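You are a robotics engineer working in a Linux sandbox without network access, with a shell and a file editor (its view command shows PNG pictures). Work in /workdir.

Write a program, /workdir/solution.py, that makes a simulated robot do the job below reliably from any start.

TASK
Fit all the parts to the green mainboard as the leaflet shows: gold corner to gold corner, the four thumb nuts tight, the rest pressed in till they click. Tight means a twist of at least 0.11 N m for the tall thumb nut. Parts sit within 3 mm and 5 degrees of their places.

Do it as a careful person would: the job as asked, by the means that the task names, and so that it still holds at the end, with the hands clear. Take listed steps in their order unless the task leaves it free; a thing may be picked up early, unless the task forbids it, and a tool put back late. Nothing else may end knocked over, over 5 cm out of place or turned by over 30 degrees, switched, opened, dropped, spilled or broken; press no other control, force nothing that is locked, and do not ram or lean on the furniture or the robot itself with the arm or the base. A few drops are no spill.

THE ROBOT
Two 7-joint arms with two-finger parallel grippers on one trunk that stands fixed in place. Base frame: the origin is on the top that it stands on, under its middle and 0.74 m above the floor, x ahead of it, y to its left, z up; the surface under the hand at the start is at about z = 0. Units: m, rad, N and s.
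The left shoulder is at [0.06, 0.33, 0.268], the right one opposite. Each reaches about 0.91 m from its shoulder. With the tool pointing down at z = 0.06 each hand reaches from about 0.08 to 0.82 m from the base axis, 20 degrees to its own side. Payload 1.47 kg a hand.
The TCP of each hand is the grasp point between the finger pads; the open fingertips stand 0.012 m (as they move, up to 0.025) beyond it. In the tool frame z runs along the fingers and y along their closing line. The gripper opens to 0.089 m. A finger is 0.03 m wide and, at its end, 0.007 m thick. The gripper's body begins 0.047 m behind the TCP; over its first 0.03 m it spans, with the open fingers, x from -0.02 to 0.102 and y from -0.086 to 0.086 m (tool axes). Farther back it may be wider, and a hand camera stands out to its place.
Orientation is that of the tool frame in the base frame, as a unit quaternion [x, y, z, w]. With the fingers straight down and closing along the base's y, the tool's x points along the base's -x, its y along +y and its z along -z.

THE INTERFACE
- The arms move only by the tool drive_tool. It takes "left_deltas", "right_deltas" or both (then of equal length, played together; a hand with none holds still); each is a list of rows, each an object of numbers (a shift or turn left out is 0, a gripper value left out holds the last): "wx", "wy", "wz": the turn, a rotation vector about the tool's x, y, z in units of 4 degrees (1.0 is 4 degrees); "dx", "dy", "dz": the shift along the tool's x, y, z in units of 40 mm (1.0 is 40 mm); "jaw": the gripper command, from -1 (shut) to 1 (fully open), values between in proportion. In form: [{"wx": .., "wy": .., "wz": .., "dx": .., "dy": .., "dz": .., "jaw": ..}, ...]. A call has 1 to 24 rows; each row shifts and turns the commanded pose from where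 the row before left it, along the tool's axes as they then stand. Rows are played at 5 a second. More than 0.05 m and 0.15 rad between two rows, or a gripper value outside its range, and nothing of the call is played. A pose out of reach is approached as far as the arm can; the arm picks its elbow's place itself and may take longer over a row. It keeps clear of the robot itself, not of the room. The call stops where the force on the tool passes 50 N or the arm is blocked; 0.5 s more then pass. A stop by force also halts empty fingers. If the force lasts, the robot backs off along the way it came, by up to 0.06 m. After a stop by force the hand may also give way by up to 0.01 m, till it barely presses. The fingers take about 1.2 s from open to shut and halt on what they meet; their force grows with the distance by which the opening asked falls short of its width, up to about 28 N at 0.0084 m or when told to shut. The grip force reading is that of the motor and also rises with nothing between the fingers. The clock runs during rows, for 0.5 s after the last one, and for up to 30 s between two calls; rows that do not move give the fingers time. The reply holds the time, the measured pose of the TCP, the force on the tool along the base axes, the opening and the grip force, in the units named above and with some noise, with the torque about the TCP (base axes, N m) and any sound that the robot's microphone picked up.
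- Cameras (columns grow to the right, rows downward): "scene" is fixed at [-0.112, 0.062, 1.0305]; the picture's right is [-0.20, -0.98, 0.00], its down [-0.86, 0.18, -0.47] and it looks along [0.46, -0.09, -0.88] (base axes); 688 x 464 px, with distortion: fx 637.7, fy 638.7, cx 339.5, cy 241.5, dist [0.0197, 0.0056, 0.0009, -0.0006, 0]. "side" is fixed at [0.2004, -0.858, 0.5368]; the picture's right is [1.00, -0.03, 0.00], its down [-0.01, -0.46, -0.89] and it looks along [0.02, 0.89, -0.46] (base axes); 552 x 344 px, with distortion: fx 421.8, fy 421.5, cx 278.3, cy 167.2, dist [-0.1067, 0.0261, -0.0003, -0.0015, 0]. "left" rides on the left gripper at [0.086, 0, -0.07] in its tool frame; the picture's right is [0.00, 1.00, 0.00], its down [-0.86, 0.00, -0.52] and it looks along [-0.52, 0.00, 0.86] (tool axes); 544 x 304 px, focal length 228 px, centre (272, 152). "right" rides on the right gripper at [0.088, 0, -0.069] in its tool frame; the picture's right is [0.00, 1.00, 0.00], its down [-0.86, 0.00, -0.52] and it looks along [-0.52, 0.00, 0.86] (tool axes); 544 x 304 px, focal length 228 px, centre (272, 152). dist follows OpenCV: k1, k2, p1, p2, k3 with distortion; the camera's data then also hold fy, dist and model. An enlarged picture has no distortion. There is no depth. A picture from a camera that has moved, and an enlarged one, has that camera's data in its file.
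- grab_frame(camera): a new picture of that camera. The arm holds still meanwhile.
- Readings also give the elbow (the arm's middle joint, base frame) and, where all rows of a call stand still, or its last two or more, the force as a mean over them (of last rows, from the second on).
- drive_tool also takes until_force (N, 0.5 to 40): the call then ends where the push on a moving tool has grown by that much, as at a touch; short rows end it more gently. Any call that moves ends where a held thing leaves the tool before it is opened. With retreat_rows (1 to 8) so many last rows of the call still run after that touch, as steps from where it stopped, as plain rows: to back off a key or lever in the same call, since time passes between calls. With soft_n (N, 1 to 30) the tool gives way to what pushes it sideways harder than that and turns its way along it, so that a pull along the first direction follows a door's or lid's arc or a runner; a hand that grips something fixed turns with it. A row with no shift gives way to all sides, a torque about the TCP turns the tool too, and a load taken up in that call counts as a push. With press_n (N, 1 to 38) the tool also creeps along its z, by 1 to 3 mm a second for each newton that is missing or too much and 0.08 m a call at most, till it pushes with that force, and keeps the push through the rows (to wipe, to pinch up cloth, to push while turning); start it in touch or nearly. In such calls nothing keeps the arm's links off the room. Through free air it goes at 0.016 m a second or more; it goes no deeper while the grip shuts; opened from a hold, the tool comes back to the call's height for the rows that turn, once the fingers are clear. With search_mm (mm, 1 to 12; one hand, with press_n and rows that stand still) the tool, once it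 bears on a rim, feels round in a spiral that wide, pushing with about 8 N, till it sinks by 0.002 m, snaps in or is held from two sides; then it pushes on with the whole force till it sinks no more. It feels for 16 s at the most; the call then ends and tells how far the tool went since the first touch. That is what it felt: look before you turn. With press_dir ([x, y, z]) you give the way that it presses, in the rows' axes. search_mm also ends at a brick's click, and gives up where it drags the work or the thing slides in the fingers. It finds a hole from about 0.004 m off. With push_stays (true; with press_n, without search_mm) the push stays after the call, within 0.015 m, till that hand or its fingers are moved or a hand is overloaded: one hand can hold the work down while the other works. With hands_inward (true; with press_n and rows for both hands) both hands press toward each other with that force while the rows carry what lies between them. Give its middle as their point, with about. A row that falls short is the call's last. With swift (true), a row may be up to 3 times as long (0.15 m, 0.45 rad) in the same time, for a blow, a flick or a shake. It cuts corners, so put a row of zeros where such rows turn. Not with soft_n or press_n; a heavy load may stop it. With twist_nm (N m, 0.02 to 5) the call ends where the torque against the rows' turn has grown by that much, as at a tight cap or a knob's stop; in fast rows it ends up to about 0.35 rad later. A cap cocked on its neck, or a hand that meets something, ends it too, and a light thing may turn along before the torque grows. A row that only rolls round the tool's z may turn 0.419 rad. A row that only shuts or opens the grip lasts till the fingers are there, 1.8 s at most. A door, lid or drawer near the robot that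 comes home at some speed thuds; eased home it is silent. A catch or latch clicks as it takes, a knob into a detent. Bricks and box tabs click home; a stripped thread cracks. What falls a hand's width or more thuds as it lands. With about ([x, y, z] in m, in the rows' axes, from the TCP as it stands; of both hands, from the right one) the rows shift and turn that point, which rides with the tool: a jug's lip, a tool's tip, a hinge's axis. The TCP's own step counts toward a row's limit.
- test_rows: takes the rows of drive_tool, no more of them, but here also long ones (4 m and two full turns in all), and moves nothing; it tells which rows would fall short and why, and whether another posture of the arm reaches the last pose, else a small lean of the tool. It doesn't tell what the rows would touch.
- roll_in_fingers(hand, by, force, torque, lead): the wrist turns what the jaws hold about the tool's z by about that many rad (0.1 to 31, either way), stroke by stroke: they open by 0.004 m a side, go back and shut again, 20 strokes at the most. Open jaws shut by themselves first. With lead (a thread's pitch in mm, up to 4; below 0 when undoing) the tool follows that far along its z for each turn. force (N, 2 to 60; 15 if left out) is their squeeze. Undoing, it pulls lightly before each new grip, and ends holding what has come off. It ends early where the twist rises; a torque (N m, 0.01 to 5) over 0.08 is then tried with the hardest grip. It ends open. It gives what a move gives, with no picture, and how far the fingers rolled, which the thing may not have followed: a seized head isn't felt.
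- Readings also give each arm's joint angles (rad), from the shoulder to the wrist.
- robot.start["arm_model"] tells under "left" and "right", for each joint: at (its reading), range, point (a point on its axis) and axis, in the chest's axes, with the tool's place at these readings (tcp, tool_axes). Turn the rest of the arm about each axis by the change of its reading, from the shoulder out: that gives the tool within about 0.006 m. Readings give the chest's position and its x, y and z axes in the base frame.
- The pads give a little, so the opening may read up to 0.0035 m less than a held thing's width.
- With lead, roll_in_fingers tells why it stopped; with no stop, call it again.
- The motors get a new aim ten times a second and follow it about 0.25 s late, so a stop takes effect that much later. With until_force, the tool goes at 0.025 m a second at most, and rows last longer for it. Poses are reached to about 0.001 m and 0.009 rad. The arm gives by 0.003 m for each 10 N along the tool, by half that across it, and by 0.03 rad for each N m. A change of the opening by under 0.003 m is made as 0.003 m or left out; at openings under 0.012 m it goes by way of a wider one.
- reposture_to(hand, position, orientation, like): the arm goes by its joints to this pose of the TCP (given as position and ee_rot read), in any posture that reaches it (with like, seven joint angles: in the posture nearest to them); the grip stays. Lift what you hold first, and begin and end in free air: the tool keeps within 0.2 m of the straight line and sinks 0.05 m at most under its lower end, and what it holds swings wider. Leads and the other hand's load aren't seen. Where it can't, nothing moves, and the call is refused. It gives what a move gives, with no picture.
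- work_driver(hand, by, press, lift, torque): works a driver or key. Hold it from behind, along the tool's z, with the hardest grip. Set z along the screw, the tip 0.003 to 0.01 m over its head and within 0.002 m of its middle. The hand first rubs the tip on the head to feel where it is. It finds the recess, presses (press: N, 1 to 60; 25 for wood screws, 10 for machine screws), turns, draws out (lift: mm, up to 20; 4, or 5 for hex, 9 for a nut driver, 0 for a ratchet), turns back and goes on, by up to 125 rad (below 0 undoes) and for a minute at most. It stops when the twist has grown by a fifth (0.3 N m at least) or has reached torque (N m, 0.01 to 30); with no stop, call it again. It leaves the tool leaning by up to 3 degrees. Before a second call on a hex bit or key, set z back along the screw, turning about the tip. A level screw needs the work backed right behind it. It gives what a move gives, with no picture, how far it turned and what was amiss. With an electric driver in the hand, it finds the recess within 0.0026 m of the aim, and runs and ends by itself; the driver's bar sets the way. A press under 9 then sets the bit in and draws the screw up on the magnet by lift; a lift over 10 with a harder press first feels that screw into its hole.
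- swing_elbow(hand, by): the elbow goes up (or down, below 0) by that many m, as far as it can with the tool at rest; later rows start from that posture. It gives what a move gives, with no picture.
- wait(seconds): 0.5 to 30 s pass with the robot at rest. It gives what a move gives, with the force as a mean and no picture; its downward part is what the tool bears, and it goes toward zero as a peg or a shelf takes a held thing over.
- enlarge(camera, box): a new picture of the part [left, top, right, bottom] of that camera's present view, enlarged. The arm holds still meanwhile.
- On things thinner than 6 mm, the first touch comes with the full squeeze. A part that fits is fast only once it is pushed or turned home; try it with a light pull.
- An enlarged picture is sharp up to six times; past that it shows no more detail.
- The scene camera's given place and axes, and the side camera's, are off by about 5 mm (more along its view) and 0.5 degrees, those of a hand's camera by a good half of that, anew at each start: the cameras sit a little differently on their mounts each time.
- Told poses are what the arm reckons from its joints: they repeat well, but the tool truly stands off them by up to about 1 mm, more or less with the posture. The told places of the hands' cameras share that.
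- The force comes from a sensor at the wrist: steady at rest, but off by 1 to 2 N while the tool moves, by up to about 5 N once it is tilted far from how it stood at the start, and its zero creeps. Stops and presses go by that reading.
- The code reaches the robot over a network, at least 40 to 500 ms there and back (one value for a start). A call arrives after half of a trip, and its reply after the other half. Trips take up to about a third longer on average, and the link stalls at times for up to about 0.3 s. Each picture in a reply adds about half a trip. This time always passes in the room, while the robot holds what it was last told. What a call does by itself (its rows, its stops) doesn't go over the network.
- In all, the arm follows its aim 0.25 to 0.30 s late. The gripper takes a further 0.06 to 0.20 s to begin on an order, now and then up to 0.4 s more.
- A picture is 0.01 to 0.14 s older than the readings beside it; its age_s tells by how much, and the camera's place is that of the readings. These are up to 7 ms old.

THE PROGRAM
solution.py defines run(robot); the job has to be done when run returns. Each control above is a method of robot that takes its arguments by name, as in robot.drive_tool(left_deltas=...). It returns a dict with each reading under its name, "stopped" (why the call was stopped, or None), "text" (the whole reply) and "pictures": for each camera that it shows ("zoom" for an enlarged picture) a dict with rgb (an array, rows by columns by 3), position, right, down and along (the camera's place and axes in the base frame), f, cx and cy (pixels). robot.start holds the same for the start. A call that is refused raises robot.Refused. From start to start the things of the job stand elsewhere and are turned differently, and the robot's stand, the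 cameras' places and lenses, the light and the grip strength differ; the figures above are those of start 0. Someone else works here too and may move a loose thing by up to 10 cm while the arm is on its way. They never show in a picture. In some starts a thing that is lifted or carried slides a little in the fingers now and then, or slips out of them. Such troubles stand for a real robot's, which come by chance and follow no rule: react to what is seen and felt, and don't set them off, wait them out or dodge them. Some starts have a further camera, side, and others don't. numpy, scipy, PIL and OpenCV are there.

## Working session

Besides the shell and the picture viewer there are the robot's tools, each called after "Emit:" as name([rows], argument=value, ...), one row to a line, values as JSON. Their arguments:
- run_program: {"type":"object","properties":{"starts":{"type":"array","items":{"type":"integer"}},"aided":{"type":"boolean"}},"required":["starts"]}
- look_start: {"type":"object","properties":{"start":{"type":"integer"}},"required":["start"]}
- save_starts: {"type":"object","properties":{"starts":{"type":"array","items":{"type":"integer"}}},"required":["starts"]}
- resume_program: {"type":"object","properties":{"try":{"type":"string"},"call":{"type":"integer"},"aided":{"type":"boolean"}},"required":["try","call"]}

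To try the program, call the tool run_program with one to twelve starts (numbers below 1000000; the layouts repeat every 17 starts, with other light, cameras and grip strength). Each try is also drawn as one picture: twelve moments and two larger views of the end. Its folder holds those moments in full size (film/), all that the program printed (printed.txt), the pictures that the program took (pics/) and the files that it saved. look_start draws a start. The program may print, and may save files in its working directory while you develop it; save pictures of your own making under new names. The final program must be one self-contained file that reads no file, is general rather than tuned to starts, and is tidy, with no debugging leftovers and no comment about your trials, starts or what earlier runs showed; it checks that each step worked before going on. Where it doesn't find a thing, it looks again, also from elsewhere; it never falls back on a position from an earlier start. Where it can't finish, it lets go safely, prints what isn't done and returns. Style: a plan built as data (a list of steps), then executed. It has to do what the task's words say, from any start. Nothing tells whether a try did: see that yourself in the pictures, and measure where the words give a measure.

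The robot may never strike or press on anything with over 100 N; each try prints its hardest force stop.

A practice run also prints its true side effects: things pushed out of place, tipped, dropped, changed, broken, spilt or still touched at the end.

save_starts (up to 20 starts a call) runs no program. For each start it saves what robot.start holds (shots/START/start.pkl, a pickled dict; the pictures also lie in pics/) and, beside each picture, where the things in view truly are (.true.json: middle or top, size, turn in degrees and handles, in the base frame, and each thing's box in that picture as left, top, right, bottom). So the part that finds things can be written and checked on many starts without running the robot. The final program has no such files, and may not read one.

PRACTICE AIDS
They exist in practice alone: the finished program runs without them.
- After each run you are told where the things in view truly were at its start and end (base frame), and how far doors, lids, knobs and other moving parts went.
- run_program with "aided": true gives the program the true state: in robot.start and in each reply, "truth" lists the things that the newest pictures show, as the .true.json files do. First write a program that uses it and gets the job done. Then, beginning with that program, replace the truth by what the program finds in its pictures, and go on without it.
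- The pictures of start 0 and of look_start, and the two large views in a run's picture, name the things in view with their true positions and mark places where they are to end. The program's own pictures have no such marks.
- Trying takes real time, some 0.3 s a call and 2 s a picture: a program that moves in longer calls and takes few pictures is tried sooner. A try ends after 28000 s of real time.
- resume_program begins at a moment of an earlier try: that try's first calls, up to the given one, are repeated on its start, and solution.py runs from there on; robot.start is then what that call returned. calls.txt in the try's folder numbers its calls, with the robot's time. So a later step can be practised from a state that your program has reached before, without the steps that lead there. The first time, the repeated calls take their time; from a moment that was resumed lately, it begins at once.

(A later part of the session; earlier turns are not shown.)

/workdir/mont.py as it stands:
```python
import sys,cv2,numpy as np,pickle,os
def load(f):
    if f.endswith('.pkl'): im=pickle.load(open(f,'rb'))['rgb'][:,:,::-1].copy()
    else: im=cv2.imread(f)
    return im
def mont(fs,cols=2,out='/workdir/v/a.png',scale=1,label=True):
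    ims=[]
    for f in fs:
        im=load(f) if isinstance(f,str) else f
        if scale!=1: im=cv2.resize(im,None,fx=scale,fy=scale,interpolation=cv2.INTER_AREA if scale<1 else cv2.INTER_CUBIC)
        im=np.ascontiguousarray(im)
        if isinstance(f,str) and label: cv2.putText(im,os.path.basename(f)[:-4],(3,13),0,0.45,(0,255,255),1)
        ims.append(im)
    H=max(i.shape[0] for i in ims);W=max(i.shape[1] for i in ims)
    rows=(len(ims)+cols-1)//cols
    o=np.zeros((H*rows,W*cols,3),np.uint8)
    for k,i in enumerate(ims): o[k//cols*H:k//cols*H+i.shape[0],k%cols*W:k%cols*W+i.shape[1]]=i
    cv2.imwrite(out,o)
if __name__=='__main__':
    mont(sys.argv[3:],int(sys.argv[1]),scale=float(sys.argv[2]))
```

```bash
cd /workdir; cut -c1-420 runs/008_start14/log.txt | sed 's/ q \[.*\] stop/ stop/' | head -90
```

```text
[3.7] repo r at [409.7 -20.5 249.7] err [-0.5  0.3 -0.3] [ 0.11 -0.   -0.23] F [-0.1  0.1  0.2] Tq [ 0.   -0.01  0.  ] w 88.9 g 0.0 stop=None
[5.6] jaw 52 l at [-29.4  61.3 288. ]  F [0.  0.2 0. ] Tq [-0.03  0.    0.  ] w 51.9 g 0.0 stop=None
[10.5] repo l at [-288.8  -80.6  117.3] err [-0.3   0.3  -0.28] [-0.11 -0.11 -0.23] F [ 0.  -0.1  0.2] Tq [0.02 0.01 0.  ] w 51.9 g 0.0 stop=None
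[12.4] go l at [-288.5  -80.1   59.1] err [0.2  0.   0.02] [-0.11  0.11  0.46] F [ 0.1 -0.1  0.2] Tq [0.01 0.02 0.  ] w 51.9 g 0.1 stop=None
[14.1] fix l at [-288.4  -80.2   59.1] err [ 0.1  -0.1   0.02] [ 0.34  0.11 -0.11] F [0.  0.  0.1] Tq [-0.01  0.    0.01] w 51.9 g 0.0 stop=None
[15.7] fix l at [-288.5  -80.    59.1] err [0.3  0.   0.02] [-0.23  0.11 -0.11] F [ 0.1 -0.2  0.2] Tq [0.03 0.02 0.  ] w 51.9 g 0.0 stop=None
[17.4] fix l at [-288.6  -81.1   59.3] err [-0.8   0.1   0.22] [ 0.23 -0.34  0.  ] F [-0.1  0.1  0.1] Tq [-0.01 -0.01  0.  ] w 51.9 g 0.0 stop=None
[19.8] go l at [-288.8  -80.2   47.5] err [ 0.1   0.3  -0.08] [0.   0.11 0.  ] F [ 0.  -0.1  0. ] Tq [ 0.03  0.   -0.01] w 51.9 g 0.1 stop=None
[21.7] jaw 0 l at [-288.7  -80.2   47.6]  F [-0.2 -0.3  0.7] Tq [0.03 0.   0.  ] w 37.6 g 26.9 stop=None
   TEXT 'clock: 21.7\nleft_position: [0.2398, 0.3487, 0.0476]\nleft_ee_rot: [1.0, 0.0, -0.001, 0.0]\nleft_wrist_force: [-0.2, -0.3, 0.7]\nleft_mean force: [-0.16, -0.03, 0.38]\nleft_ft_torque: [0.03, 0.0, 0.0]\nleft_grip_width: 0.0376\nleft_finger_force: 26.9\nleft_joint angles: [1.066, -0.162, -1.044, 2.752, 2.841, -0.492, -2.847]\nleft_elbow: [0.0891, 0.371, 0.561]\nright_position: [0.2998, -0.3499, 0.2502]\nright_
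[23.2] wait l at [-288.7  -80.1   47.6]  F [-0.2  0.   0.8] Tq [ 0.01 -0.01  0.  ] w 37.6 g 27.1 stop=None
[25.4] go l at [-287.7  -80.1   67.6] err [ 0.2  -0.8   0.02] [0.   0.11 0.  ] F [-0.1  0.  -0.2] Tq [-0.01 -0.02  0.  ] w 37.6 g 26.8 stop=None
[27.5] go l at [-288.9  -80.4  117.4] err [-0.1   0.4  -0.18] [0.   0.11 0.  ] F [ 0.2  0.1 -0.4] Tq [-0.01  0.03  0.  ] w 37.6 g 26.5 stop=None
REFUSED left [280.    29.   117.78] [ 0.95 -0.15 -0.01  2.55 -0.    0.74  0.94] it found no way there; nothing moved
[32.9] go l at [ 30.  -37.8  73.5] err [2.2  1.   1.72] [-0.57 -0.46  0.23] F [ 0.   0.2 -0.2] Tq [-0.02  0.    0.  ] w 37.6 g 26.5 stop=None
[34.2] fix l at [ 30.  -37.7  73.7] err [2.3  1.   1.92] [-0.57 -0.46  0.23] F [ 0.1  0.2 -0.2] Tq [-0.03  0.01  0.  ] w 37.6 g 27.2 stop=None
[35.9] fix l at [ 30.3 -38.7  72.8] err [1.3  0.7  1.02] [-0.57  0.11  0.69] F [ 0.3  0.  -0.3] Tq [0.01 0.04 0.  ] w 37.6 g 26.7 stop=None
[37.5] fix l at [ 30.3 -37.4  72.9] err [2.6  0.7  1.12] [-0.57  0.11  0.69] F [-0.1 -0.1 -0.1] Tq [0.01 0.   0.  ] w 37.6 g 27.0 stop=None
[41.0] touch l at [ 28.8 -38.7  62.2] err [1.3  2.2  8.42] [-0.46 -0.46  0.57] F [-0.3  0.1  0. ] Tq [-0.01 -0.04  0.  ] w 37.6 g 26.9 stop=None
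   TEXT 'clock: 41.0\nleft_position: [0.2813, 0.0312, 0.0622]\nleft_ee_rot: [1.0, 0.005, 0.004, 0.004]\nleft_wrist_force: [-0.3, 0.1, 0.0]\nleft_ft_torque: [-0.01, -0.04, 0.0]\nleft_grip_width: 0.0376\nleft_finger_force: 26.9\nleft_joint angles: [3.061, -1.414, -1.525, 2.197, 1.714, -1.511, -1.014]\nleft_elbow: [0.3521, 0.301, 0.3159]\nleft hand out of reach, approached as far as the arm can: row 7 (row 7: joint 1 at
[42.6] wait l at [ 28.9 -38.6  62.3]  F [0. 0. 0.] Tq [0. 0. 0.] w 37.6 g 26.7 stop=None
[45.6] press 5 l at [ 29.2 -38.6  60.9]  F [-0.3  0.8  5. ] Tq [ 0.08  0.08 -0.01] w 37.6 g 26.8 stop=None
   TEXT 'clock: 45.6\nleft_position: [0.2814, 0.0308, 0.0609]\nleft_ee_rot: [1.0, 0.005, 0.002, 0.004]\nleft_wrist_force: [-0.3, 0.8, 5.0]\nleft_mean force: [-0.21, 0.68, 4.29]\nleft_ft_torque: [0.08, 0.08, -0.01]\nleft_grip_width: 0.0376\nleft_finger_force: 26.8\nleft_joint angles: [3.061, -1.414, -1.529, 2.194, 1.716, -1.51, -1.018]\nleft_elbow: [0.3521, 0.301, 0.3159]\nright_position: [0.2997, -0.3499, 0.2502]\nri
[47.1] wait l at [ 29.2 -38.6  60.9]  F [-0.2  0.8  5. ] Tq [ 0.06  0.09 -0.01] w 37.6 g 26.9 stop=None
[50.0] jaw 52 l at [ 29.1 -38.7  61. ]  F [-0.1  0.1  0.5] Tq [-0.02 -0.02  0.01] w 51.7 g 0.1 stop=None
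[51.4] go l at [ 28.4 -38.8 119.3] err [ 0.26  0.22 -1.7 ] [-0.11 -0.12  0.  ] F [-0.2  0.3  0.2] Tq [-0.04 -0.03  0.  ] w 51.7 g 0.2 stop=None
[54.0] jaw 18 l at [ 28.5 -38.9 118.9]  F [0.  0.1 0.4] Tq [-0.01  0.    0.  ] w 17.6 g 0.1 stop=None
[60.2] repo l at [-162.3  -48.5  126.8] err [0.  0.7 0.1] [0.   0.11 0.23] F [0.1 0.1 0.5] Tq [-0.02  0.01  0.  ] w 17.6 g 0.1 stop=None
[62.1] go l at [-160.9  -48.6   76.1] err [-0.1 -0.7 -0.6] [ 0.23 -0.11 -0.46] F [-0.2  0.1  0.3] Tq [-0.02 -0.03  0.  ] w 17.6 g 0.1 stop=None
[63.8] fix l at [-161.2  -48.5   77.2] err [ 0.  -0.4  0.5] [-0.34 -0.23  0.11] F [-0.1  0.   0.3] Tq [-0.01 -0.02  0.  ] w 17.6 g 0.0 stop=None
[65.4] fix l at [-162.   -48.5   77.3] err [0.  0.4 0.6] [0.23 0.46 0.11] F [0.1 0.2 0.3] Tq [-0.03  0.02  0.  ] w 17.6 g 0.0 stop=None
[67.1] fix l at [-161.9  -48.7   76.2] err [-0.2  0.3 -0.5] [ 0.23 -0.11  0.11] F [-0.1  0.2  0.3] Tq [-0.03 -0.01  0.01] w 17.6 g 0.0 stop=None
[69.2] go l at [-160.9  -48.    56.7] err [ 0.5 -0.7 -0. ] [-0.23 -0.11  0.11] F [0.  0.1 0.1] Tq [-0.01 -0.01  0.  ] w 17.6 g 0.1 stop=None
[70.8] jaw 0 l at [-161.2  -48.    56.5]  F [0.5 1.5 0.3] Tq [ 0.06  0.02 -0.01] w 6.8 g 26.8 stop=None
   TEXT 'clock: 70.8\nleft_position: [0.272, 0.2212, 0.0565]\nleft_ee_rot: [1.0, 0.001, 0.002, 0.002]\nleft_wrist_force: [0.5, 1.5, 0.3]\nleft_mean force: [0.3, 1.02, 0.25]\nleft_ft_torque: [0.06, 0.02, -0.01]\nleft_grip_width: 0.0068\nleft_finger_force: 26.8\nleft_joint angles: [0.515, -0.468, -0.058, 3.054, -0.045, 0.552, 0.503]\nleft_elbow: [-0.013, 0.3748, 0.5531]\nright_position: [0.2998, -0.3499, 0.2502]\nright
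[72.3] wait l at [-161.2  -48.    56.5]  F [0.2 1.9 0.2] Tq [ 0.06 -0.01 -0.02] w 6.8 g 26.6 stop=None
[74.6] go l at [-161.3  -48.7   76.8] err [-0.2 -0.3  0.1] [-0.23 -0.11  0.11] F [ 0.   0.1 -0.2] Tq [-0.01  0.    0.  ] w 6.8 g 26.9 stop=None
[76.7] go l at [-161.6  -48.6  127.1] err [-0.1  0.   0.4] [ 0.11  0.11 -0.34] F [ 0.1  0.3 -0.3] Tq [-0.05  0.02  0.  ] w 6.8 g 26.4 stop=None
[79.1] repo l at [-32.4 -37.2 134.1] err [ 0.8 -0.6  0.4] [ 0.23 -0.   -0.11] F [0.  0.3 0.2] Tq [-0.04 -0.01  0.01] w 6.8 g 27.0 stop=None
[81.0] go l at [-34.1 -39.3  87.1] err [-1.3  1.1 -0.6] [-0.23  0.   -0.11] F [ 0.   0.3 -0.1] Tq [-0.05  0.    0.  ] w 6.8 g 27.0 stop=None
[82.6] fix l at [-32.7 -37.8  88. ] err [ 0.2 -0.3  0.3] [-0.23  0.   -0.11] F [ 0.   0.3 -0.1] Tq [-0.05  0.    0.  ] w 6.8 g 26.8 stop=None
[84.3] fix l at [-32.6 -37.9  87.8] err [ 0.1 -0.4  0.1] [ 0.34 -0.    0.34] F [-0.1  0.2 -0.3] Tq [-0.03 -0.02  0.  ] w 6.8 g 26.9 stop=None
[85.9] fix l at [-32.7 -37.9  87.7] err [ 0.1 -0.3 -0. ] [-0.23  0.   -0.11] F [-0.1  0.1  0. ] Tq [-0.02 -0.01  0.  ] w 6.8 g 27.1 stop=None
[89.2] touch l at [-32.6 -38.   77. ] err [ 0.  -0.4  7.3] [-0.23  0.    0.  ] F [-0.3 -0.6  0. ] Tq [-0.05  0.02  0.01] w 6.8 g 26.6 stop=stopped in row 7 (left hand): the force on the tool changed by as much as was asked; the commanded pose now lies on the row's line, as far along as the tool got
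   TEXT "clock: 89.2\nleft_position: [0.282, 0.0926, 0.077]\nleft_ee_rot: [1.0, 0.0, 0.0, 0.002]\nleft_wrist_force: [-0.3, -0.6, 0.0]\nleft_ft_torque: [-0.05, 0.02, 0.01]\nleft_grip_width: 0.0068\nleft_finger_force: 26.6\nleft_joint angles: [0.761, -0.197, 0.059, 2.751, 0.026, 0.585, 0.798]\nleft_elbow: [0.0531, 0.3322, 0.5662]\nright_position: [0.2998, -0.3499, 0.2502]\nright_ee_rot: [1.0, -0.002, 0.0, -0.001]\nrigh
[90.7] wait l at [-32.6 -37.9  77.1]  F [0.  0.1 0. ] Tq [-0.05  0.02  0.01] w 6.8 g 27.1 stop=None
[93.5] press 8 l at [-32.4 -37.4  74.8]  F [-2.8  0.6  8. ] Tq [-0.04  0.1   0.02] w 6.8 g 26.7 stop=None
   TEXT 'clock: 93.5\nleft_position: [0.2826, 0.0924, 0.0748]\nleft_ee_rot: [1.0, -0.001, -0.001, 0.002]\nleft_wrist_force: [-2.8, 0.6, 8.0]\nleft_mean force: [-2.22, 0.8, 7.08]\nleft_ft_torque: [-0.04, 0.1, 0.02]\nleft_grip_width: 0.0068\nleft_finger_force: 26.7\nleft_joint angles: [0.761, -0.188, 0.059, 2.751, 0.028, 0.576, 0.794]\nleft_elbow: [0.0552, 0.3299, 0.5659]\nright_position: [0.2997, -0.3499, 0.2502]\nrig
[95.0] wait l at [-32.4 -37.3  74.8]  F [-2.6  0.6  7.9] Tq [-0.04  0.14  0.01] w 6.8 g 26.7 stop=None
[97.0] press 16 l at [-32.  -37.3  74.6]  F [-5.5  2.8 15.8] Tq [0.04 0.15 0.09] w 6.8 g 26.8 stop=None
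   TEXT 'clock: 97.0\nleft_position: [0.2827, 0.092, 0.0746]\nleft_ee_rot: [1.0, 0.0, 0.0, 0.002]\nleft_wrist_force: [-5.5, 2.8, 15.8]\nleft_mean force: [-5.33, 2.75, 15.06]\nleft_ft_torque: [0.04, 0.15, 0.09]\nleft_grip_width: 0.0068\nleft_finger_force: 26.8\nleft_joint angles: [0.759, -0.187, 0.061, 2.749, 0.026, 0.576, 0.799]\nleft_elbow: [0.056, 0.3299, 0.5662]\nright_position: [0.2997, -0.3499, 0.2502]\nright_ee
[98.5] wait l at [-32.  -37.3  74.6]  F [-5.2  2.8 15.6] Tq [0.03 0.18 0.08] w 6.8 g 26.9 stop=None
[100.6] press 25 l at [-32.4 -37.7  73.5]  F [-8.9  7.2 26.6] Tq [0.09 0.22 0.06] w 6.8 g 26.7 stop=None
   TEXT 'clock: 100.6\nleft_position: [0.2823, 0.0924, 0.0735]\nleft_ee_rot: [1.0, 0.0, 0.0, 0.002]\nleft_wrist_force: [-8.9, 7.2, 26.6]\nleft_mean force: [-8.28, 6.21, 23.75]\nleft_ft_torque: [0.09, 0.22, 0.06]\nleft_grip_width: 0.0068\nleft_finger_force: 26.7\nleft_joint angles: [0.759, -0.185, 0.063, 2.752, 0.024, 0.572, 0.799]\nleft_elbow: [0.0561, 0.329, 0.5659]\nright_position: [0.2997, -0.3499, 0.2502]\nright_
[102.2] wait l at [-32.3 -37.7  73.5]  F [-9.   7.  26.5] Tq [0.11 0.2  0.05] w 6.8 g 27.2 stop=None
[104.2] press 35 l at [-32.2 -36.2  67.4]  F [-6.6  9.1 29.5] Tq [0.19 0.12 0.  ] w 6.8 g 26.8 stop=None
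   TEXT 'clock: 104.2\nleft_position: [0.2838, 0.0922, 0.0674]\nleft_ee_rot: [1.0, 0.0, 0.002, 0.002]\nleft_wrist_force: [-6.6, 9.1, 29.5]\nleft_mean force: [-7.68, 8.56, 28.88]\nleft_ft_torque: [0.19, 0.12, 0.0]\nleft_grip_width: 0.0068\nleft_finger_force: 26.8\nleft_joint angles: [0.756, -0.161, 0.063, 2.754, 0.019, 0.545, 0.801]\nleft_elbow: [0.0609, 0.324, 0.566]\nright_position: [0.2997, -0.3499, 0.2502]\nright_
[105.7] wait l at [-32.2 -36.2  67.3]  F [-5.6  9.  29.6] Tq [0.17 0.15 0.01] w 6.8 g 26.9 stop=None
[108.5] jaw 18 l at [-32.3 -36.3  67.2]  F [0.  0.3 0. ] Tq [-0.05  0.01  0.  ] w 18.0 g 0.0 stop=None
[110.2] go l at [-33.3 -37.8 115.8] err [ -1.26   0.76 -11.4 ] [0.34 0.23 0.11] F [ 0.2  0.5 -0.2] Tq [-0.08  0.03  0.  ] w 18.0 g 0.0 stop=None
[113.5] repo l at [-359.8  -20.1  249.6] err [-0.1 -0.2 -0.4] [0.11 0.   0.  ] F [0.2 0.4 0.2] Tq [-0.06  0.04  0.  ] w 18.0 g 0.0 stop=None
[115.8] jaw 23 r at [409.9 -20.2 250.1]  F [ 0.2 -0.5 -0.2] Tq [0.08 0.03 0.  ] w 23.1 g 0.0 stop=None
[118.1] repo r at [173.3  84.7 131.1] err [-0.3   0.2   0.28] [ 0.08 -0.08 -0.16] F [ 0.3 -0.3 -0.1] Tq [0.05 0.04 0.  ] w 23.1 g 0.1 stop=None
[120.0] go r at [173.8  85.   82.7] err [ 0.   -0.3  -0.12] [-0.08 -0.08 -0.16] F [ 0.2 -0.4 -0.4] Tq [ 0.05  0.03 -0.01] w 23.1 g 0.0 stop=None
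[121.6] fix r at [173.8  85.   82.6] err [ 0.   -0.3  -0.22] [-0.08 -0.08  0.49] F [ 0.2 -0.6 -0.3] Tq [0.09 0.02 0.  ] w 23.1 g 0.0 stop=None
[123.3] fix r at [173.   85.1  82.6] err [ 0.1   0.5  -0.22] [-0.08  0.41  0.  ] F [ 0.2 -0.7 -0.4] Tq [0.11 0.03 0.  ] w 23.1 g 0.0 stop=None
[125.0] fix r at [173.   85.   82.6] err [ 0.    0.5  -0.22] [-0.08 -0.08  0.  ] F [ 0.2 -0.7 -0.4] Tq [0.11 0.03 0.01] w 23.1 g 0.1 stop=None
[127.0] go r at [174.   84.9  61.1] err [-0.1  -0.5   0.28] [-0.08 -0.08 -0.08] F [ 0.  -0.6 -0.4] Tq [0.09 0.01 0.  ] w 23.1 g 0.1 stop=None
[128.9] jaw 0 r at [174.1  85.   61.2]  F [ 0.  -0.3 -0.5] Tq [0.06 0.01 0.  ] w 9.2 g 27.1 stop=None
   TEXT 'clock: 128.9\nleft_position: [0.2999, 0.4198, 0.2496]\nleft_ee_rot: [1.0, 0.0, 0.001, -0.001]\nleft_wrist_force: [0.1, 0.5, 0.1]\nleft_mean force: [0.02, 0.54, 0.0]\nleft_ft_torque: [-0.07, 0.02, 0.0]\nleft_grip_width: 0.018\nleft_finger_force: 0.1\nleft_joint angles: [-0.272, -0.791, -0.066, 2.625, -0.051, 1.306, -0.307]\nleft_elbow: [-0.1059, 0.287, 0.511]\nright_position: [0.405, -0.1141, 0.0612]\nright_e
[130.4] wait r at [174.1  85.   61.2]  F [ 0.1 -0.5 -0.4] Tq [0.07 0.01 0.  ] w 9.2 g 26.7 stop=None
[132.7] go r at [174.   85.2  80.6] err [ 0.2  -0.5  -0.22] [-0.08 -0.08 -0.08] F [ 0.1 -0.5 -0.4] Tq [0.09 0.01 0.  ] w 8.8 g 26.6 stop=None
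[134.8] go r at [172.9  85.1 131.1] err [0.1  0.6  0.28] [-0.08 -0.08 -0.08] F [ 0.1 -0.4 -0.8] Tq [0.07 0.02 0.  ] w 8.8 g 26.8 stop=None
[138.4] repo r at [-99.8  56.  139. ] err [ 0.   -0.2   0.18] [ 0.    0.   -0.08] F [ 0.3 -0.5 -0.5] Tq [0.09 0.04 0.  ] w 8.8 g 27.0 stop=None
[141.1] go r at [-100.5   56.    92.5] err [ 0.    0.5  -0.32] [-0.16  0.   -0.08] F [-0.1 -0.5 -0.7] Tq [ 0.08 -0.01  0.  ] w 8.8 g 27.2 stop=None
[142.8] fix r at [-100.5   56.1   92.7] err [ 0.1   0.5  -0.12] [ 0.    0.   -0.08] F [ 0.1 -0.3 -0.8] Tq [0.05 0.01 0.  ] w 8.8 g 26.7 stop=None
[144.4] fix r at [-99.4  56.3  92.9] err [ 0.3  -0.6   0.08] [ 0.    0.   -0.08] F [-0.2 -0.3 -0.6] Tq [ 0.05 -0.03  0.  ] w 8.8 g 26.4 stop=None
[146.1] fix r at [-99.4  56.2  92.7] err [ 0.2  -0.6  -0.12] [-0.   0.   0.4] F [-0.2 -0.4 -0.4] Tq [ 0.06 -0.04  0.01] w 8.8 g 26.7 stop=None
[149.1] touch r at [-100.    56.3   85.5] err [ 0.3   0.   10.68] [-0.08 -0.24  0.32] F [ 1.9 -0.9  0.4] Tq [ 0.04 -0.07  0.  ] w 8.8 g 27.2 stop=stopped in row 6 (right hand): the force on the tool changed by as much as was asked; the commanded pose now lies on the row's line, as far along as the tool got
   TEXT "clock: 149.1\nleft_position: [0.2999, 0.4198, 0.2496]\nleft_ee_rot: [1.0, 0.0, 0.001, -0.001]\nleft_wrist_force: [-0.2, 0.5, 0.0]\nleft_ft_torque: [-0.07, -0.03, -0.01]\nleft_grip_width: 0.018\nleft_finger_force: 0.1\nleft_joint angles: [-0.272, -0.791, -0.066, 2.625, -0.051, 1.306, -0.307]\nleft_elbow: [-0.1059, 0.287, 0.511]\nright_position: [0.3763, 0.16, 0.0855]\nright_ee_rot: [0.705, 0.709, 0.001, 0.002
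[150.6] wait r at [-100.    56.2   85.5]  F [ 2.6 -1.1  0.5] Tq [ 0.07 -0.11  0.  ] w 8.8 g 26.8 stop=None
[153.4] press 8 r at [-100.1   56.2   84.2]  F [ 0.4 -4.5  7.7] Tq [-0.04 -0.05  0.  ] w 8.8 g 26.9 stop=None
   TEXT 'clock: 153.4\nleft_position: [0.2999, 0.4198, 0.2497]\nleft_ee_rot: [1.0, 0.0, 0.001, -0.001]\nleft_wrist_force: [0.0, 0.5, 0.0]\nleft_mean force: [-0.06, 0.51, 0.03]\nleft_ft_torque: [-0.08, -0.01, -0.01]\nleft_grip_width: 0.018\nleft_finger_force: 0.1\nleft_joint angles: [-0.272, -0.791, -0.066, 2.625, -0.051, 1.306, -0.307]\nleft_elbow: [-0.1059, 0.287, 0.511]\nright_position: [0.3762, 0.1601, 0.0842]\nri
[154.9] wait r at [-100.1   56.2   84.2]  F [ 0.4 -4.3  7.7] Tq [-0.06 -0.05  0.  ] w 8.8 g 27.0 stop=None
[156.9] press 16 r at [-100.    56.4   78.4]  F [-0.4 -5.5 11.2] Tq [-0.2   0.02  0.  ] w 8.8 g 27.0 stop=None
   TEXT 'clock: 156.9\nleft_position: [0.2998, 0.4198, 0.2497]\nleft_ee_rot: [1.0, 0.0, 0.001, -0.001]\nleft_wrist_force: [-0.1, 0.6, 0.2]\nleft_mean force: [0.01, 0.46, 0.09]\nleft_ft_torque: [-0.09, -0.03, 0.0]\nleft_grip_width: 0.018\nleft_finger_force: 0.1\nleft_joint angles: [-0.272, -0.791, -0.066, 2.625, -0.051, 1.306, -0.307]\nleft_elbow: [-0.1059, 0.287, 0.511]\nright_position: [0.3764, 0.16, 0.0784]\nright_
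[158.4] wait r at [-100.    56.4   78.4]  F [-0.5 -5.6 11.1] Tq [-0.16  0.    0.01] w 8.8 g 26.5 stop=None
[160.5] press 25 r at [-100.2   56.9   78.2]  F [ -4.5 -12.2  25.2] Tq [-0.39  0.21  0.01] w 8.8 g 26.8 stop=None
   TEXT 'clock: 160.5\nleft_position: [0.2998, 0.4198, 0.2498]\nleft_ee_rot: [1.0, 0.0, 0.001, -0.001]\nleft_wrist_force: [0.0, 0.4, 0.0]\nleft_mean force: [0.03, 0.4, 0.11]\nleft_ft_torque: [-0.06, 0.0, -0.01]\nleft_grip_width: 0.018\nleft_finger_force: 0.2\nleft_joint angles: [-0.272, -0.791, -0.066, 2.625, -0.051, 1.306, -0.307]\nleft_elbow: [-0.1059, 0.287, 0.511]\nright_position: [0.3769, 0.1602, 0.0782]\nright_
[162.0] wait r at [-100.2   56.9   78.2]  F [ -4.8 -12.2  25.1] Tq [-0.38  0.16  0.01] w 8.8 g 26.8 stop=None
```

```bash
cd /workdir; grep -v TEXT runs/008_start14/log.txt | cut -c1-260 | sed 's/ q \[.*\] stop/ stop/; s/stop=None//' | tail -n +79; grep -i -E "click|sound|hear" runs/008_start14/log.txt | head; tail -30 runs/008_start14/calls.txt | cut -c1-250
```

```text
[168.8] jaw 23 r at [-101.5   56.9   77.9]  F [-0.1 -0.5 -0.5] Tq [ 0.09 -0.01  0.  ] w 22.9 g 0.1 
[170.5] go r at [-99.9  56.  116.6] err [ -0.73  -1.6  -21.3 ] [0. 0. 0.] F [ 0.  -0.4 -0.8] Tq [ 0.05  0.   -0.01] w 22.9 g 0.1 
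[172.5] jaw 23 r at [-99.9  56.  116.2]  F [ 0.2 -0.3 -0.5] Tq [ 0.05  0.03 -0.01] w 22.9 g 0.0 
[174.8] repo r at [258.2  84.7 137.8] err [-0.3  -0.2  -0.02] [-0.08 -0.08 -0.16] F [ 0.1 -0.2 -0.5] Tq [0.03 0.02 0.  ] w 22.9 g 0.0 
[176.6] go r at [257.8  85.1  90.2] err [0.1  0.2  0.38] [-0.16  0.    0.  ] F [-0.2 -0.4 -0.4] Tq [ 0.06 -0.03  0.  ] w 22.9 g 0.1 
[178.3] fix r at [257.9  85.   89.3] err [ 0.    0.1  -0.52] [0.32 0.   0.  ] F [ 0.4 -0.4 -0.4] Tq [0.08 0.06 0.  ] w 22.9 g 0.0 
[180.0] fix r at [257.8  85.3  90.3] err [0.3  0.2  0.48] [-0.16  0.    0.  ] F [ 0.2 -0.4 -0.6] Tq [0.07 0.03 0.  ] w 22.9 g 0.1 
[181.8] fix r at [257.7  85.1  89.3] err [ 0.1   0.3  -0.52] [-0.16  0.    0.  ] F [ 0.3 -0.2 -0.7] Tq [ 0.03  0.05 -0.01] w 22.9 g 0.2 
[183.8] go r at [258.1  84.5  67.9] err [-0.5  -0.1   0.08] [0.32 0.16 0.  ] F [ 0.  -0.2 -0.6] Tq [0.03 0.   0.  ] w 22.9 g 0.0 
[185.7] jaw 0 r at [258.   84.6  68. ]  F [ 0.1 -0.2 -0.6] Tq [ 0.04 -0.02  0.  ] w 9.2 g 26.8 
[187.2] wait r at [258.   84.6  68. ]  F [ 0.3 -0.3 -0.6] Tq [ 0.06 -0.02 -0.01] w 9.2 g 26.5 
[189.5] go r at [258.5  85.   87.8] err [ 0.   -0.5  -0.02] [-0.16  0.    0.  ] F [ 0.1 -0.3 -0.7] Tq [0.05 0.02 0.  ] w 9.2 g 27.1 
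[191.6] go r at [258.1  85.  137.4] err [ 0.   -0.1  -0.42] [-0.16  0.   -0.08] F [ 0.  -0.3 -0.6] Tq [ 0.05  0.01 -0.01] w 8.8 g 26.6 
[195.0] repo r at [  5.4  93.9 145.9] err [-0.1  -0.4   0.08] [-0.08  0.08 -0.08] F [ 0.5 -0.3 -0.5] Tq [0.05 0.07 0.  ] w 8.8 g 26.7 
[197.7] go r at [ 4.3 93.8 99.1] err [-0.2   0.7  -0.72] [-0.08  0.08  0.  ] F [ 0.1 -0.2 -0.2] Tq [0.04 0.02 0.  ] w 8.8 g 26.5 
[199.4] fix r at [  5.5  94.8 100.4] err [ 0.8  -0.5   0.58] [-0.08  0.08 -0.08] F [ 0.  -0.5 -0.5] Tq [0.08 0.   0.  ] w 8.8 g 27.1 
[201.1] fix r at [  4.7  93.7 100.4] err [-0.3   0.3   0.58] [ 0.41 -0.41 -0.16] F [ 0.  -0.3 -0.6] Tq [0.05 0.   0.  ] w 8.8 g 26.6 
[202.7] fix r at [ 4.5 94.  99.3] err [ 0.    0.5  -0.52] [-0.08  0.08  0.4 ] F [ 0.4 -0.1 -0.4] Tq [ 0.03  0.06 -0.01] w 8.8 g 27.0 
[205.5] touch r at [ 5.3 94.2 95. ] err [ 0.2  -0.3  13.18] [-0.08  0.08  0.4 ] F [0.4 0.  0.1] Tq [0.03 0.06 0.  ] w 8.8 g 27.0 stop=stopped in row 5 (right hand): the force on the tool changed by as much as was a
[207.0] wait r at [ 5.3 94.2 95. ]  F [ 0.4 -0.4  0. ] Tq [0.04 0.06 0.  ] w 8.8 g 27.2 
[209.8] press 8 r at [ 4.2 95.1 95.1]  F [-1.1 -1.8  7.8] Tq [-0.11  0.13 -0.02] w 8.8 g 27.3 
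[211.4] wait r at [ 4.2 95.1 95.1]  F [-1.1 -2.   7.7] Tq [-0.06  0.11 -0.01] w 8.8 g 26.2 
[213.4] press 16 r at [ 3.8 95.6 95.1]  F [-2.6 -4.5 16.1] Tq [-0.32  0.18 -0.03] w 8.8 g 26.9 
[214.9] wait r at [ 3.9 95.6 95.1]  F [-2.1 -3.2 15.7] Tq [-0.25  0.19 -0.02] w 8.8 g 26.6 
[217.0] press 25 r at [ 0.8 96.2 93.5]  F [-4.9 -2.1 22.8] Tq [-0.32  0.23 -0.06] w 9.2 g 26.8 
[218.5] wait r at [ 0.5 96.3 93.4]  F [-4.5 -1.6 22.5] Tq [-0.29  0.23 -0.05] w 9.2 g 27.3 
[220.6] press 35 r at [-3.4 95.3 86.2]  F [-6.5  1.9 27.4] Tq [-0.12  0.36 -0.08] w 9.2 g 27.1 
[222.1] wait r at [-3.4 95.3 86. ]  F [-6.3  2.  27.4] Tq [-0.12  0.37 -0.1 ] w 9.2 g 27.1 
[224.9] jaw 23 r at [-3.1 95.3 85.8]  F [ 0.1 -0.4 -0.5] Tq [0.07 0.02 0.  ] w 22.9 g 0.1 
[226.6] go r at [  5.6  93.9 127.3] err [ -1.4   -7.51 -18.49] [-1.3 -0.  -0. ] F [-0.2 -0.6 -0.6] Tq [ 0.09 -0.02  0.  ] w 22.9 g 0.1 
[229.2] jaw 64 r at [  5.6  93.9 127.1]  F [-0.2 -0.5 -0.6] Tq [ 0.09 -0.02 -0.01] w 63.6 g 0.0 
[232.1] repo r at [197.9 -56.1 120.1] err [-0.6  -0.4  -0.52] [ 0.   -0.11  0.11] F [-0.2 -0.1 -0.5] Tq [ 0.02 -0.02 -0.01] w 63.6 g 0.1 
[233.9] go r at [197.7 -54.8  73.5] err [ 0.7  -0.2   0.88] [0.   0.   0.11] F [-0.2 -0.1 -0.6] Tq [ 0.02 -0.02  0.  ] w 63.6 g 0.0 
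[235.6] fix r at [196.6 -55.9  72.5] err [-0.4   0.9  -0.12] [ 0.   -0.   -0.46] F [-0.1 -0.1 -0.5] Tq [ 0.02 -0.01 -0.01] w 63.6 g 0.1 
[237.2] fix r at [197.8 -54.5  72.5] err [ 1.   -0.3  -0.12] [0.   0.   0.11] F [-0.1 -0.1 -0.5] Tq [ 0.02 -0.01  0.  ] w 63.6 g 0.1 
[238.9] fix r at [197.5 -55.8  72.5] err [-0.3   0.   -0.12] [ 0.   -0.11  0.11] F [-0.1  0.2 -0.7] Tq [-0.03 -0.01 -0.01] w 63.6 g 0.1 
[241.0] go r at [197.9 -56.3  50.4] err [-0.8  -0.4  -0.22] [0.   0.   0.11] F [-0.2 -0.1 -0.7] Tq [ 0.02 -0.02 -0.01] w 63.6 g 0.0 
[243.4] jaw 0 r at [197.9 -56.3  50.5]  F [ 0.3  0.3 -0.6] Tq [-0.06  0.06  0.01] w 49.9 g 25.8 
[244.9] wait r at [197.9 -56.3  50.5]  F [ 0.6 -0.3  0. ] Tq [-0.05  0.09 -0.01] w 49.9 g 26.8 
[247.2] go r at [197.1 -55.1  70.5] err [ 0.4   0.4  -0.12] [ 0.   -0.23  0.11] F [ 0.1  0.2 -3.8] Tq [-0.02  0.04 -0.01] w 49.9 g 26.1 
[249.3] go r at [197.6 -55.9 120.7] err [-0.4  -0.1   0.08] [-0.11  0.34 -0.46] F [ 0.   0.  -4.1] Tq [ 0.02  0.01 -0.01] w 49.9 g 26.4 
[252.7] repo r at [ 31.4 -39.8 136.9] err [ 0.2  -0.4  -0.42] [ 0.   -0.   -0.11] F [-0.3 -0.5 -4.1] Tq [ 0.08 -0.04  0.  ] w 49.9 g 26.4 
[255.3] go r at [ 30.3 -39.7  91.8] err [0.3  0.7  0.48] [ 0. -0.  0.] F [-0.2 -0.2 -4. ] Tq [ 0.04 -0.02 -0.01] w 49.9 g 26.2 
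[257.0] fix r at [ 31.2 -39.8  91.5] err [ 0.2  -0.2   0.18] [ 0. -0.  0.] F [ 0.2 -0.1 -4.2] Tq [ 0.02  0.05 -0.01] w 49.9 g 26.3 
[258.6] fix r at [ 31.2 -39.9  91.4] err [ 0.1  -0.2   0.08] [ 0. -0.  0.] F [ 0.1 -0.1 -4. ] Tq [0.02 0.02 0.  ] w 49.9 g 26.8 
[262.3] touch r at [ 31.4 -40.4  77.7] err [-0.4  -0.4   4.38] [ 0. -0.  0.] F [-0.1 -0.3 -3.4] Tq [ 0.1  -0.02 -0.01] w 49.9 g 26.4 stop=stopped in row 9 (right hand): the force on the tool changed by as much as w
[263.8] wait r at [ 31.5 -40.4  77.7]  F [ 0.  -0.3 -3.6] Tq [0.07 0.02 0.  ] w 49.9 g 26.6 
[266.6] press 5 r at [ 31.  -40.1  77.5]  F [-1.  -2.   1.9] Tq [ 0.11  0.1  -0.03] w 49.9 g 26.4 
[268.1] wait r at [ 31.  -40.   77.5]  F [-0.8 -1.9  2.1] Tq [ 0.09  0.1  -0.04] w 49.9 g 26.6 
[271.4] jaw 64 r at [ 31.1 -40.2  77.7]  F [ 0.1 -0.3 -0.3] Tq [0.06 0.03 0.  ] w 63.6 g 0.0 
[273.0] go r at [ 30.4 -40.2 135.8] err [ 0.   0.7 -1.9] [ 0.11  0.   -0.11] F [ 0.2 -0.1 -0.4] Tq [0.02 0.03 0.  ] w 63.6 g 0.0 
124 222.6 s enlarge
125 224.9 s drive_tool
126 226.6 s drive_tool
127 227.1 s enlarge
128 229.2 s drive_tool
129 232.1 s reposture_to
130 233.9 s drive_tool
131 235.6 s drive_tool
132 237.2 s drive_tool
133 238.9 s drive_tool
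134 241.0 s drive_tool
135 243.4 s drive_tool
136 244.9 s wait
137 247.2 s drive_tool
138 249.3 s drive_tool
139 249.8 s enlarge
140 252.7 s reposture_to
141 255.3 s drive_tool
142 257.0 s drive_tool
143 258.6 s drive_tool
144 259.1 s enlarge
145 262.3 s drive_tool
146 263.8 s wait
147 264.3 s enlarge
148 266.6 s drive_tool
149 268.1 s wait
150 268.6 s enlarge
151 271.4 s drive_tool
152 273.0 s drive_tool
153 273.5 s enlarge
```

```bash
cd /workdir; python3 mont.py 4 0.66 runs/008_start14/*_{cpu,stick,boot,copper}_*.pkl; ls runs/008_start14/*.pkl | wc -l
```

```text
25
```

View /workdir/v/a.png

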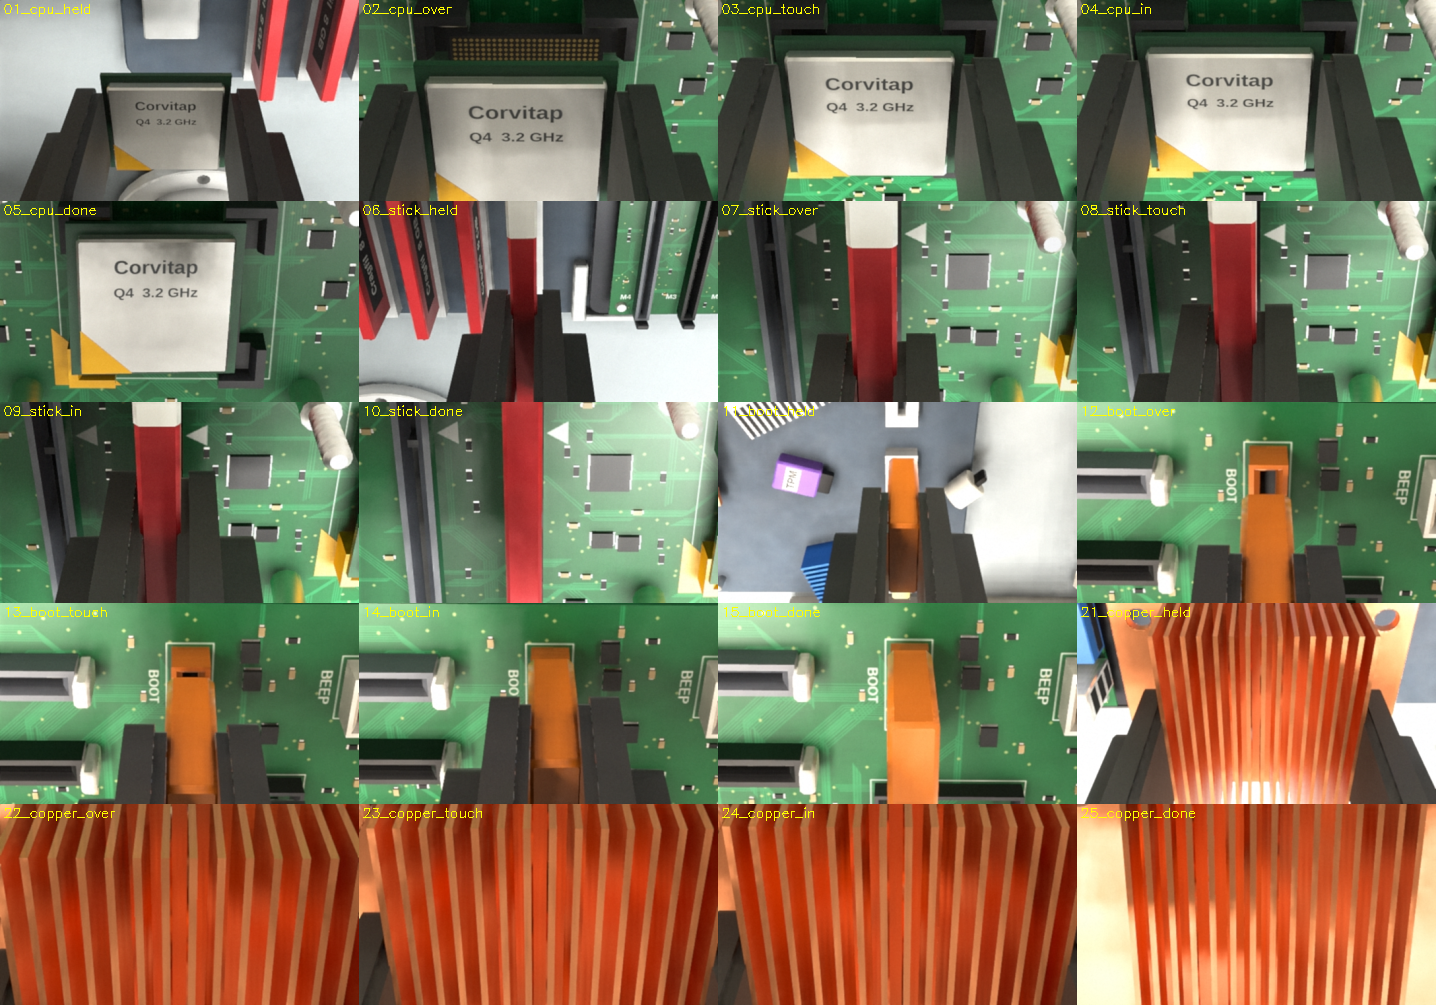

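```bash
cd /workdir; python3 mont.py 3 0.85 runs/008_start14/*_key_*.pkl runs/007_start1/right_key_{0,90,180,270}.pkl; python3 -c "
import pickle,glob
for f in sorted(glob.glob('runs/008_start14/*.pkl')):
    for t in pickle.load(open(f,'rb'))['truth'] or []:
        if 'key' in t['name'] or 'beep' in t['name'] or 'processor' in t['name'] or 'buzz' in t['name']: print(f[-18:],t)
names=set(t['name'] for f in sorted(glob.glob('runs/008_start14/*.pkl')) for t in pickle.load(open(f,'rb'))['truth'] or []); print(names)
"
```

```text
14/01_cpu_held.pkl {'name': 'new processor', 'centre': [0.239, 0.349, 0.094], 'size': [0.038, 0.038, 0.005], 'yaw': -90.0, 'tilt': 0, 'foot_top_z': [0.092, 0.096]}
14/02_cpu_over.pkl {'name': 'new processor', 'centre': [0.282, 0.03, 0.05], 'size': [0.038, 0.038, 0.005], 'yaw': -89.0, 'tilt': 1, 'foot_top_z': [0.047, 0.052]}
4/03_cpu_touch.pkl {'name': 'new processor', 'centre': [0.281, 0.031, 0.039], 'size': [0.038, 0.038, 0.005], 'yaw': -89.0, 'tilt': 1, 'foot_top_z': [0.036, 0.042]}
rt14/04_cpu_in.pkl {'name': 'new processor', 'centre': [0.281, 0.031, 0.038], 'size': [0.038, 0.038, 0.005], 'yaw': -89.0, 'tilt': 0, 'foot_top_z': [0.035, 0.04]}
14/05_cpu_done.pkl {'name': 'new processor', 'centre': [0.28, 0.031, 0.036], 'size': [0.038, 0.038, 0.005], 'yaw': -91.0, 'tilt': 3, 'foot_top_z': [0.033, 0.04]}
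/06_stick_held.pkl {'name': 'new processor', 'centre': [0.28, 0.031, 0.036], 'size': [0.038, 0.038, 0.005], 'yaw': -91.0, 'tilt': 3, 'foot_top_z': [0.033, 0.04]}
/07_stick_over.pkl {'name': 'new processor', 'centre': [0.28, 0.031, 0.036], 'size': [0.038, 0.038, 0.005], 'yaw': -91.0, 'tilt': 3, 'foot_top_z': [0.033, 0.04]}
08_stick_touch.pkl {'name': 'new processor', 'centre': [0.28, 0.031, 0.036], 'size': [0.038, 0.038, 0.005], 'yaw': -91.0, 'tilt': 3, 'foot_top_z': [0.033, 0.04]}
14/09_stick_in.pkl {'name': 'new processor', 'centre': [0.281, 0.031, 0.036], 'size': [0.038, 0.038, 0.005], 'yaw': -91.0, 'tilt': 3, 'foot_top_z': [0.033, 0.04]}
/10_stick_done.pkl {'name': 'new processor', 'centre': [0.281, 0.031, 0.036], 'size': [0.038, 0.038, 0.005], 'yaw': -91.0, 'tilt': 3, 'foot_top_z': [0.033, 0.04]}
4/11_boot_held.pkl {'name': 'new processor', 'centre': [0.281, 0.031, 0.036], 'size': [0.038, 0.038, 0.005], 'yaw': -91.0, 'tilt': 3, 'foot_top_z': [0.033, 0.04]}
4/12_boot_over.pkl {'name': 'new processor', 'centre': [0.281, 0.031, 0.036], 'size': [0.038, 0.038, 0.005], 'yaw': -91.0, 'tilt': 3, 'foot_top_z': [0.033, 0.04]}
/13_boot_touch.pkl {'name': 'new processor', 'centre': [0.281, 0.031, 0.036], 'size': [0.038, 0.038, 0.005], 'yaw': -91.0, 'tilt': 3, 'foot_top_z': [0.033, 0.04]}
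t14/14_boot_in.pkl {'name': 'new processor', 'centre': [0.281, 0.031, 0.036], 'size': [0.038, 0.038, 0.005], 'yaw': -91.0, 'tilt': 3, 'foot_top_z': [0.033, 0.04]}
4/15_boot_done.pkl {'name': 'new processor', 'centre': [0.281, 0.031, 0.036], 'size': [0.038, 0.038, 0.005], 'yaw': -91.0, 'tilt': 3, 'foot_top_z': [0.033, 0.04]}
14/16_key_held.pkl {'name': 'new processor', 'centre': [0.281, 0.031, 0.036], 'size': [0.038, 0.038, 0.005], 'yaw': -91.0, 'tilt': 3, 'foot_top_z': [0.033, 0.04]}
14/17_key_over.pkl {'name': 'new processor', 'centre': [0.281, 0.031, 0.036], 'size': [0.038, 0.038, 0.005], 'yaw': -91.0, 'tilt': 3, 'foot_top_z': [0.033, 0.04]}
4/18_key_touch.pkl {'name': 'new processor', 'centre': [0.281, 0.031, 0.036], 'size': [0.038, 0.038, 0.005], 'yaw': -91.0, 'tilt': 3, 'foot_top_z': [0.033, 0.04]}
rt14/19_key_in.pkl {'name': 'new processor', 'centre': [0.281, 0.031, 0.036], 'size': [0.038, 0.038, 0.005], 'yaw': -91.0, 'tilt': 3, 'foot_top_z': [0.033, 0.04]}
14/20_key_done.pkl {'name': 'new processor', 'centre': [0.281, 0.031, 0.036], 'size': [0.038, 0.038, 0.005], 'yaw': -91.0, 'tilt': 3, 'foot_top_z': [0.033, 0.04]}
21_copper_held.pkl {'name': 'new processor', 'centre': [0.281, 0.031, 0.036], 'size': [0.038, 0.038, 0.005], 'yaw': -91.0, 'tilt': 3, 'foot_top_z': [0.033, 0.04]}
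22_copper_over.pkl {'name': 'new processor', 'centre': [0.281, 0.031, 0.036], 'size': [0.038, 0.038, 0.005], 'yaw': -91.0, 'tilt': 3, 'foot_top_z': [0.033, 0.04]}
3_copper_touch.pkl {'name': 'new processor', 'centre': [0.281, 0.031, 0.036], 'size': [0.038, 0.038, 0.005], 'yaw': -91.0, 'tilt': 3, 'foot_top_z': [0.033, 0.04]}
4/24_copper_in.pkl {'name': 'new processor', 'centre': [0.281, 0.031, 0.036], 'size': [0.038, 0.038, 0.005], 'yaw': -91.0, 'tilt': 3, 'foot_top_z': [0.033, 0.04]}
25_copper_done.pkl {'name': 'new processor', 'centre': [0.281, 0.031, 0.036], 'size': [0.038, 0.038, 0.005], 'yaw': -91.0, 'tilt': 3, 'foot_top_z': [0.033, 0.04]}
{'boot module', 'red memory stick', 'tall thumb nut', 'security module', 'narrow heat sink', 'copper heat sink', 'new processor', 'blue heat sink', 'graphics card', 'network card'}
```

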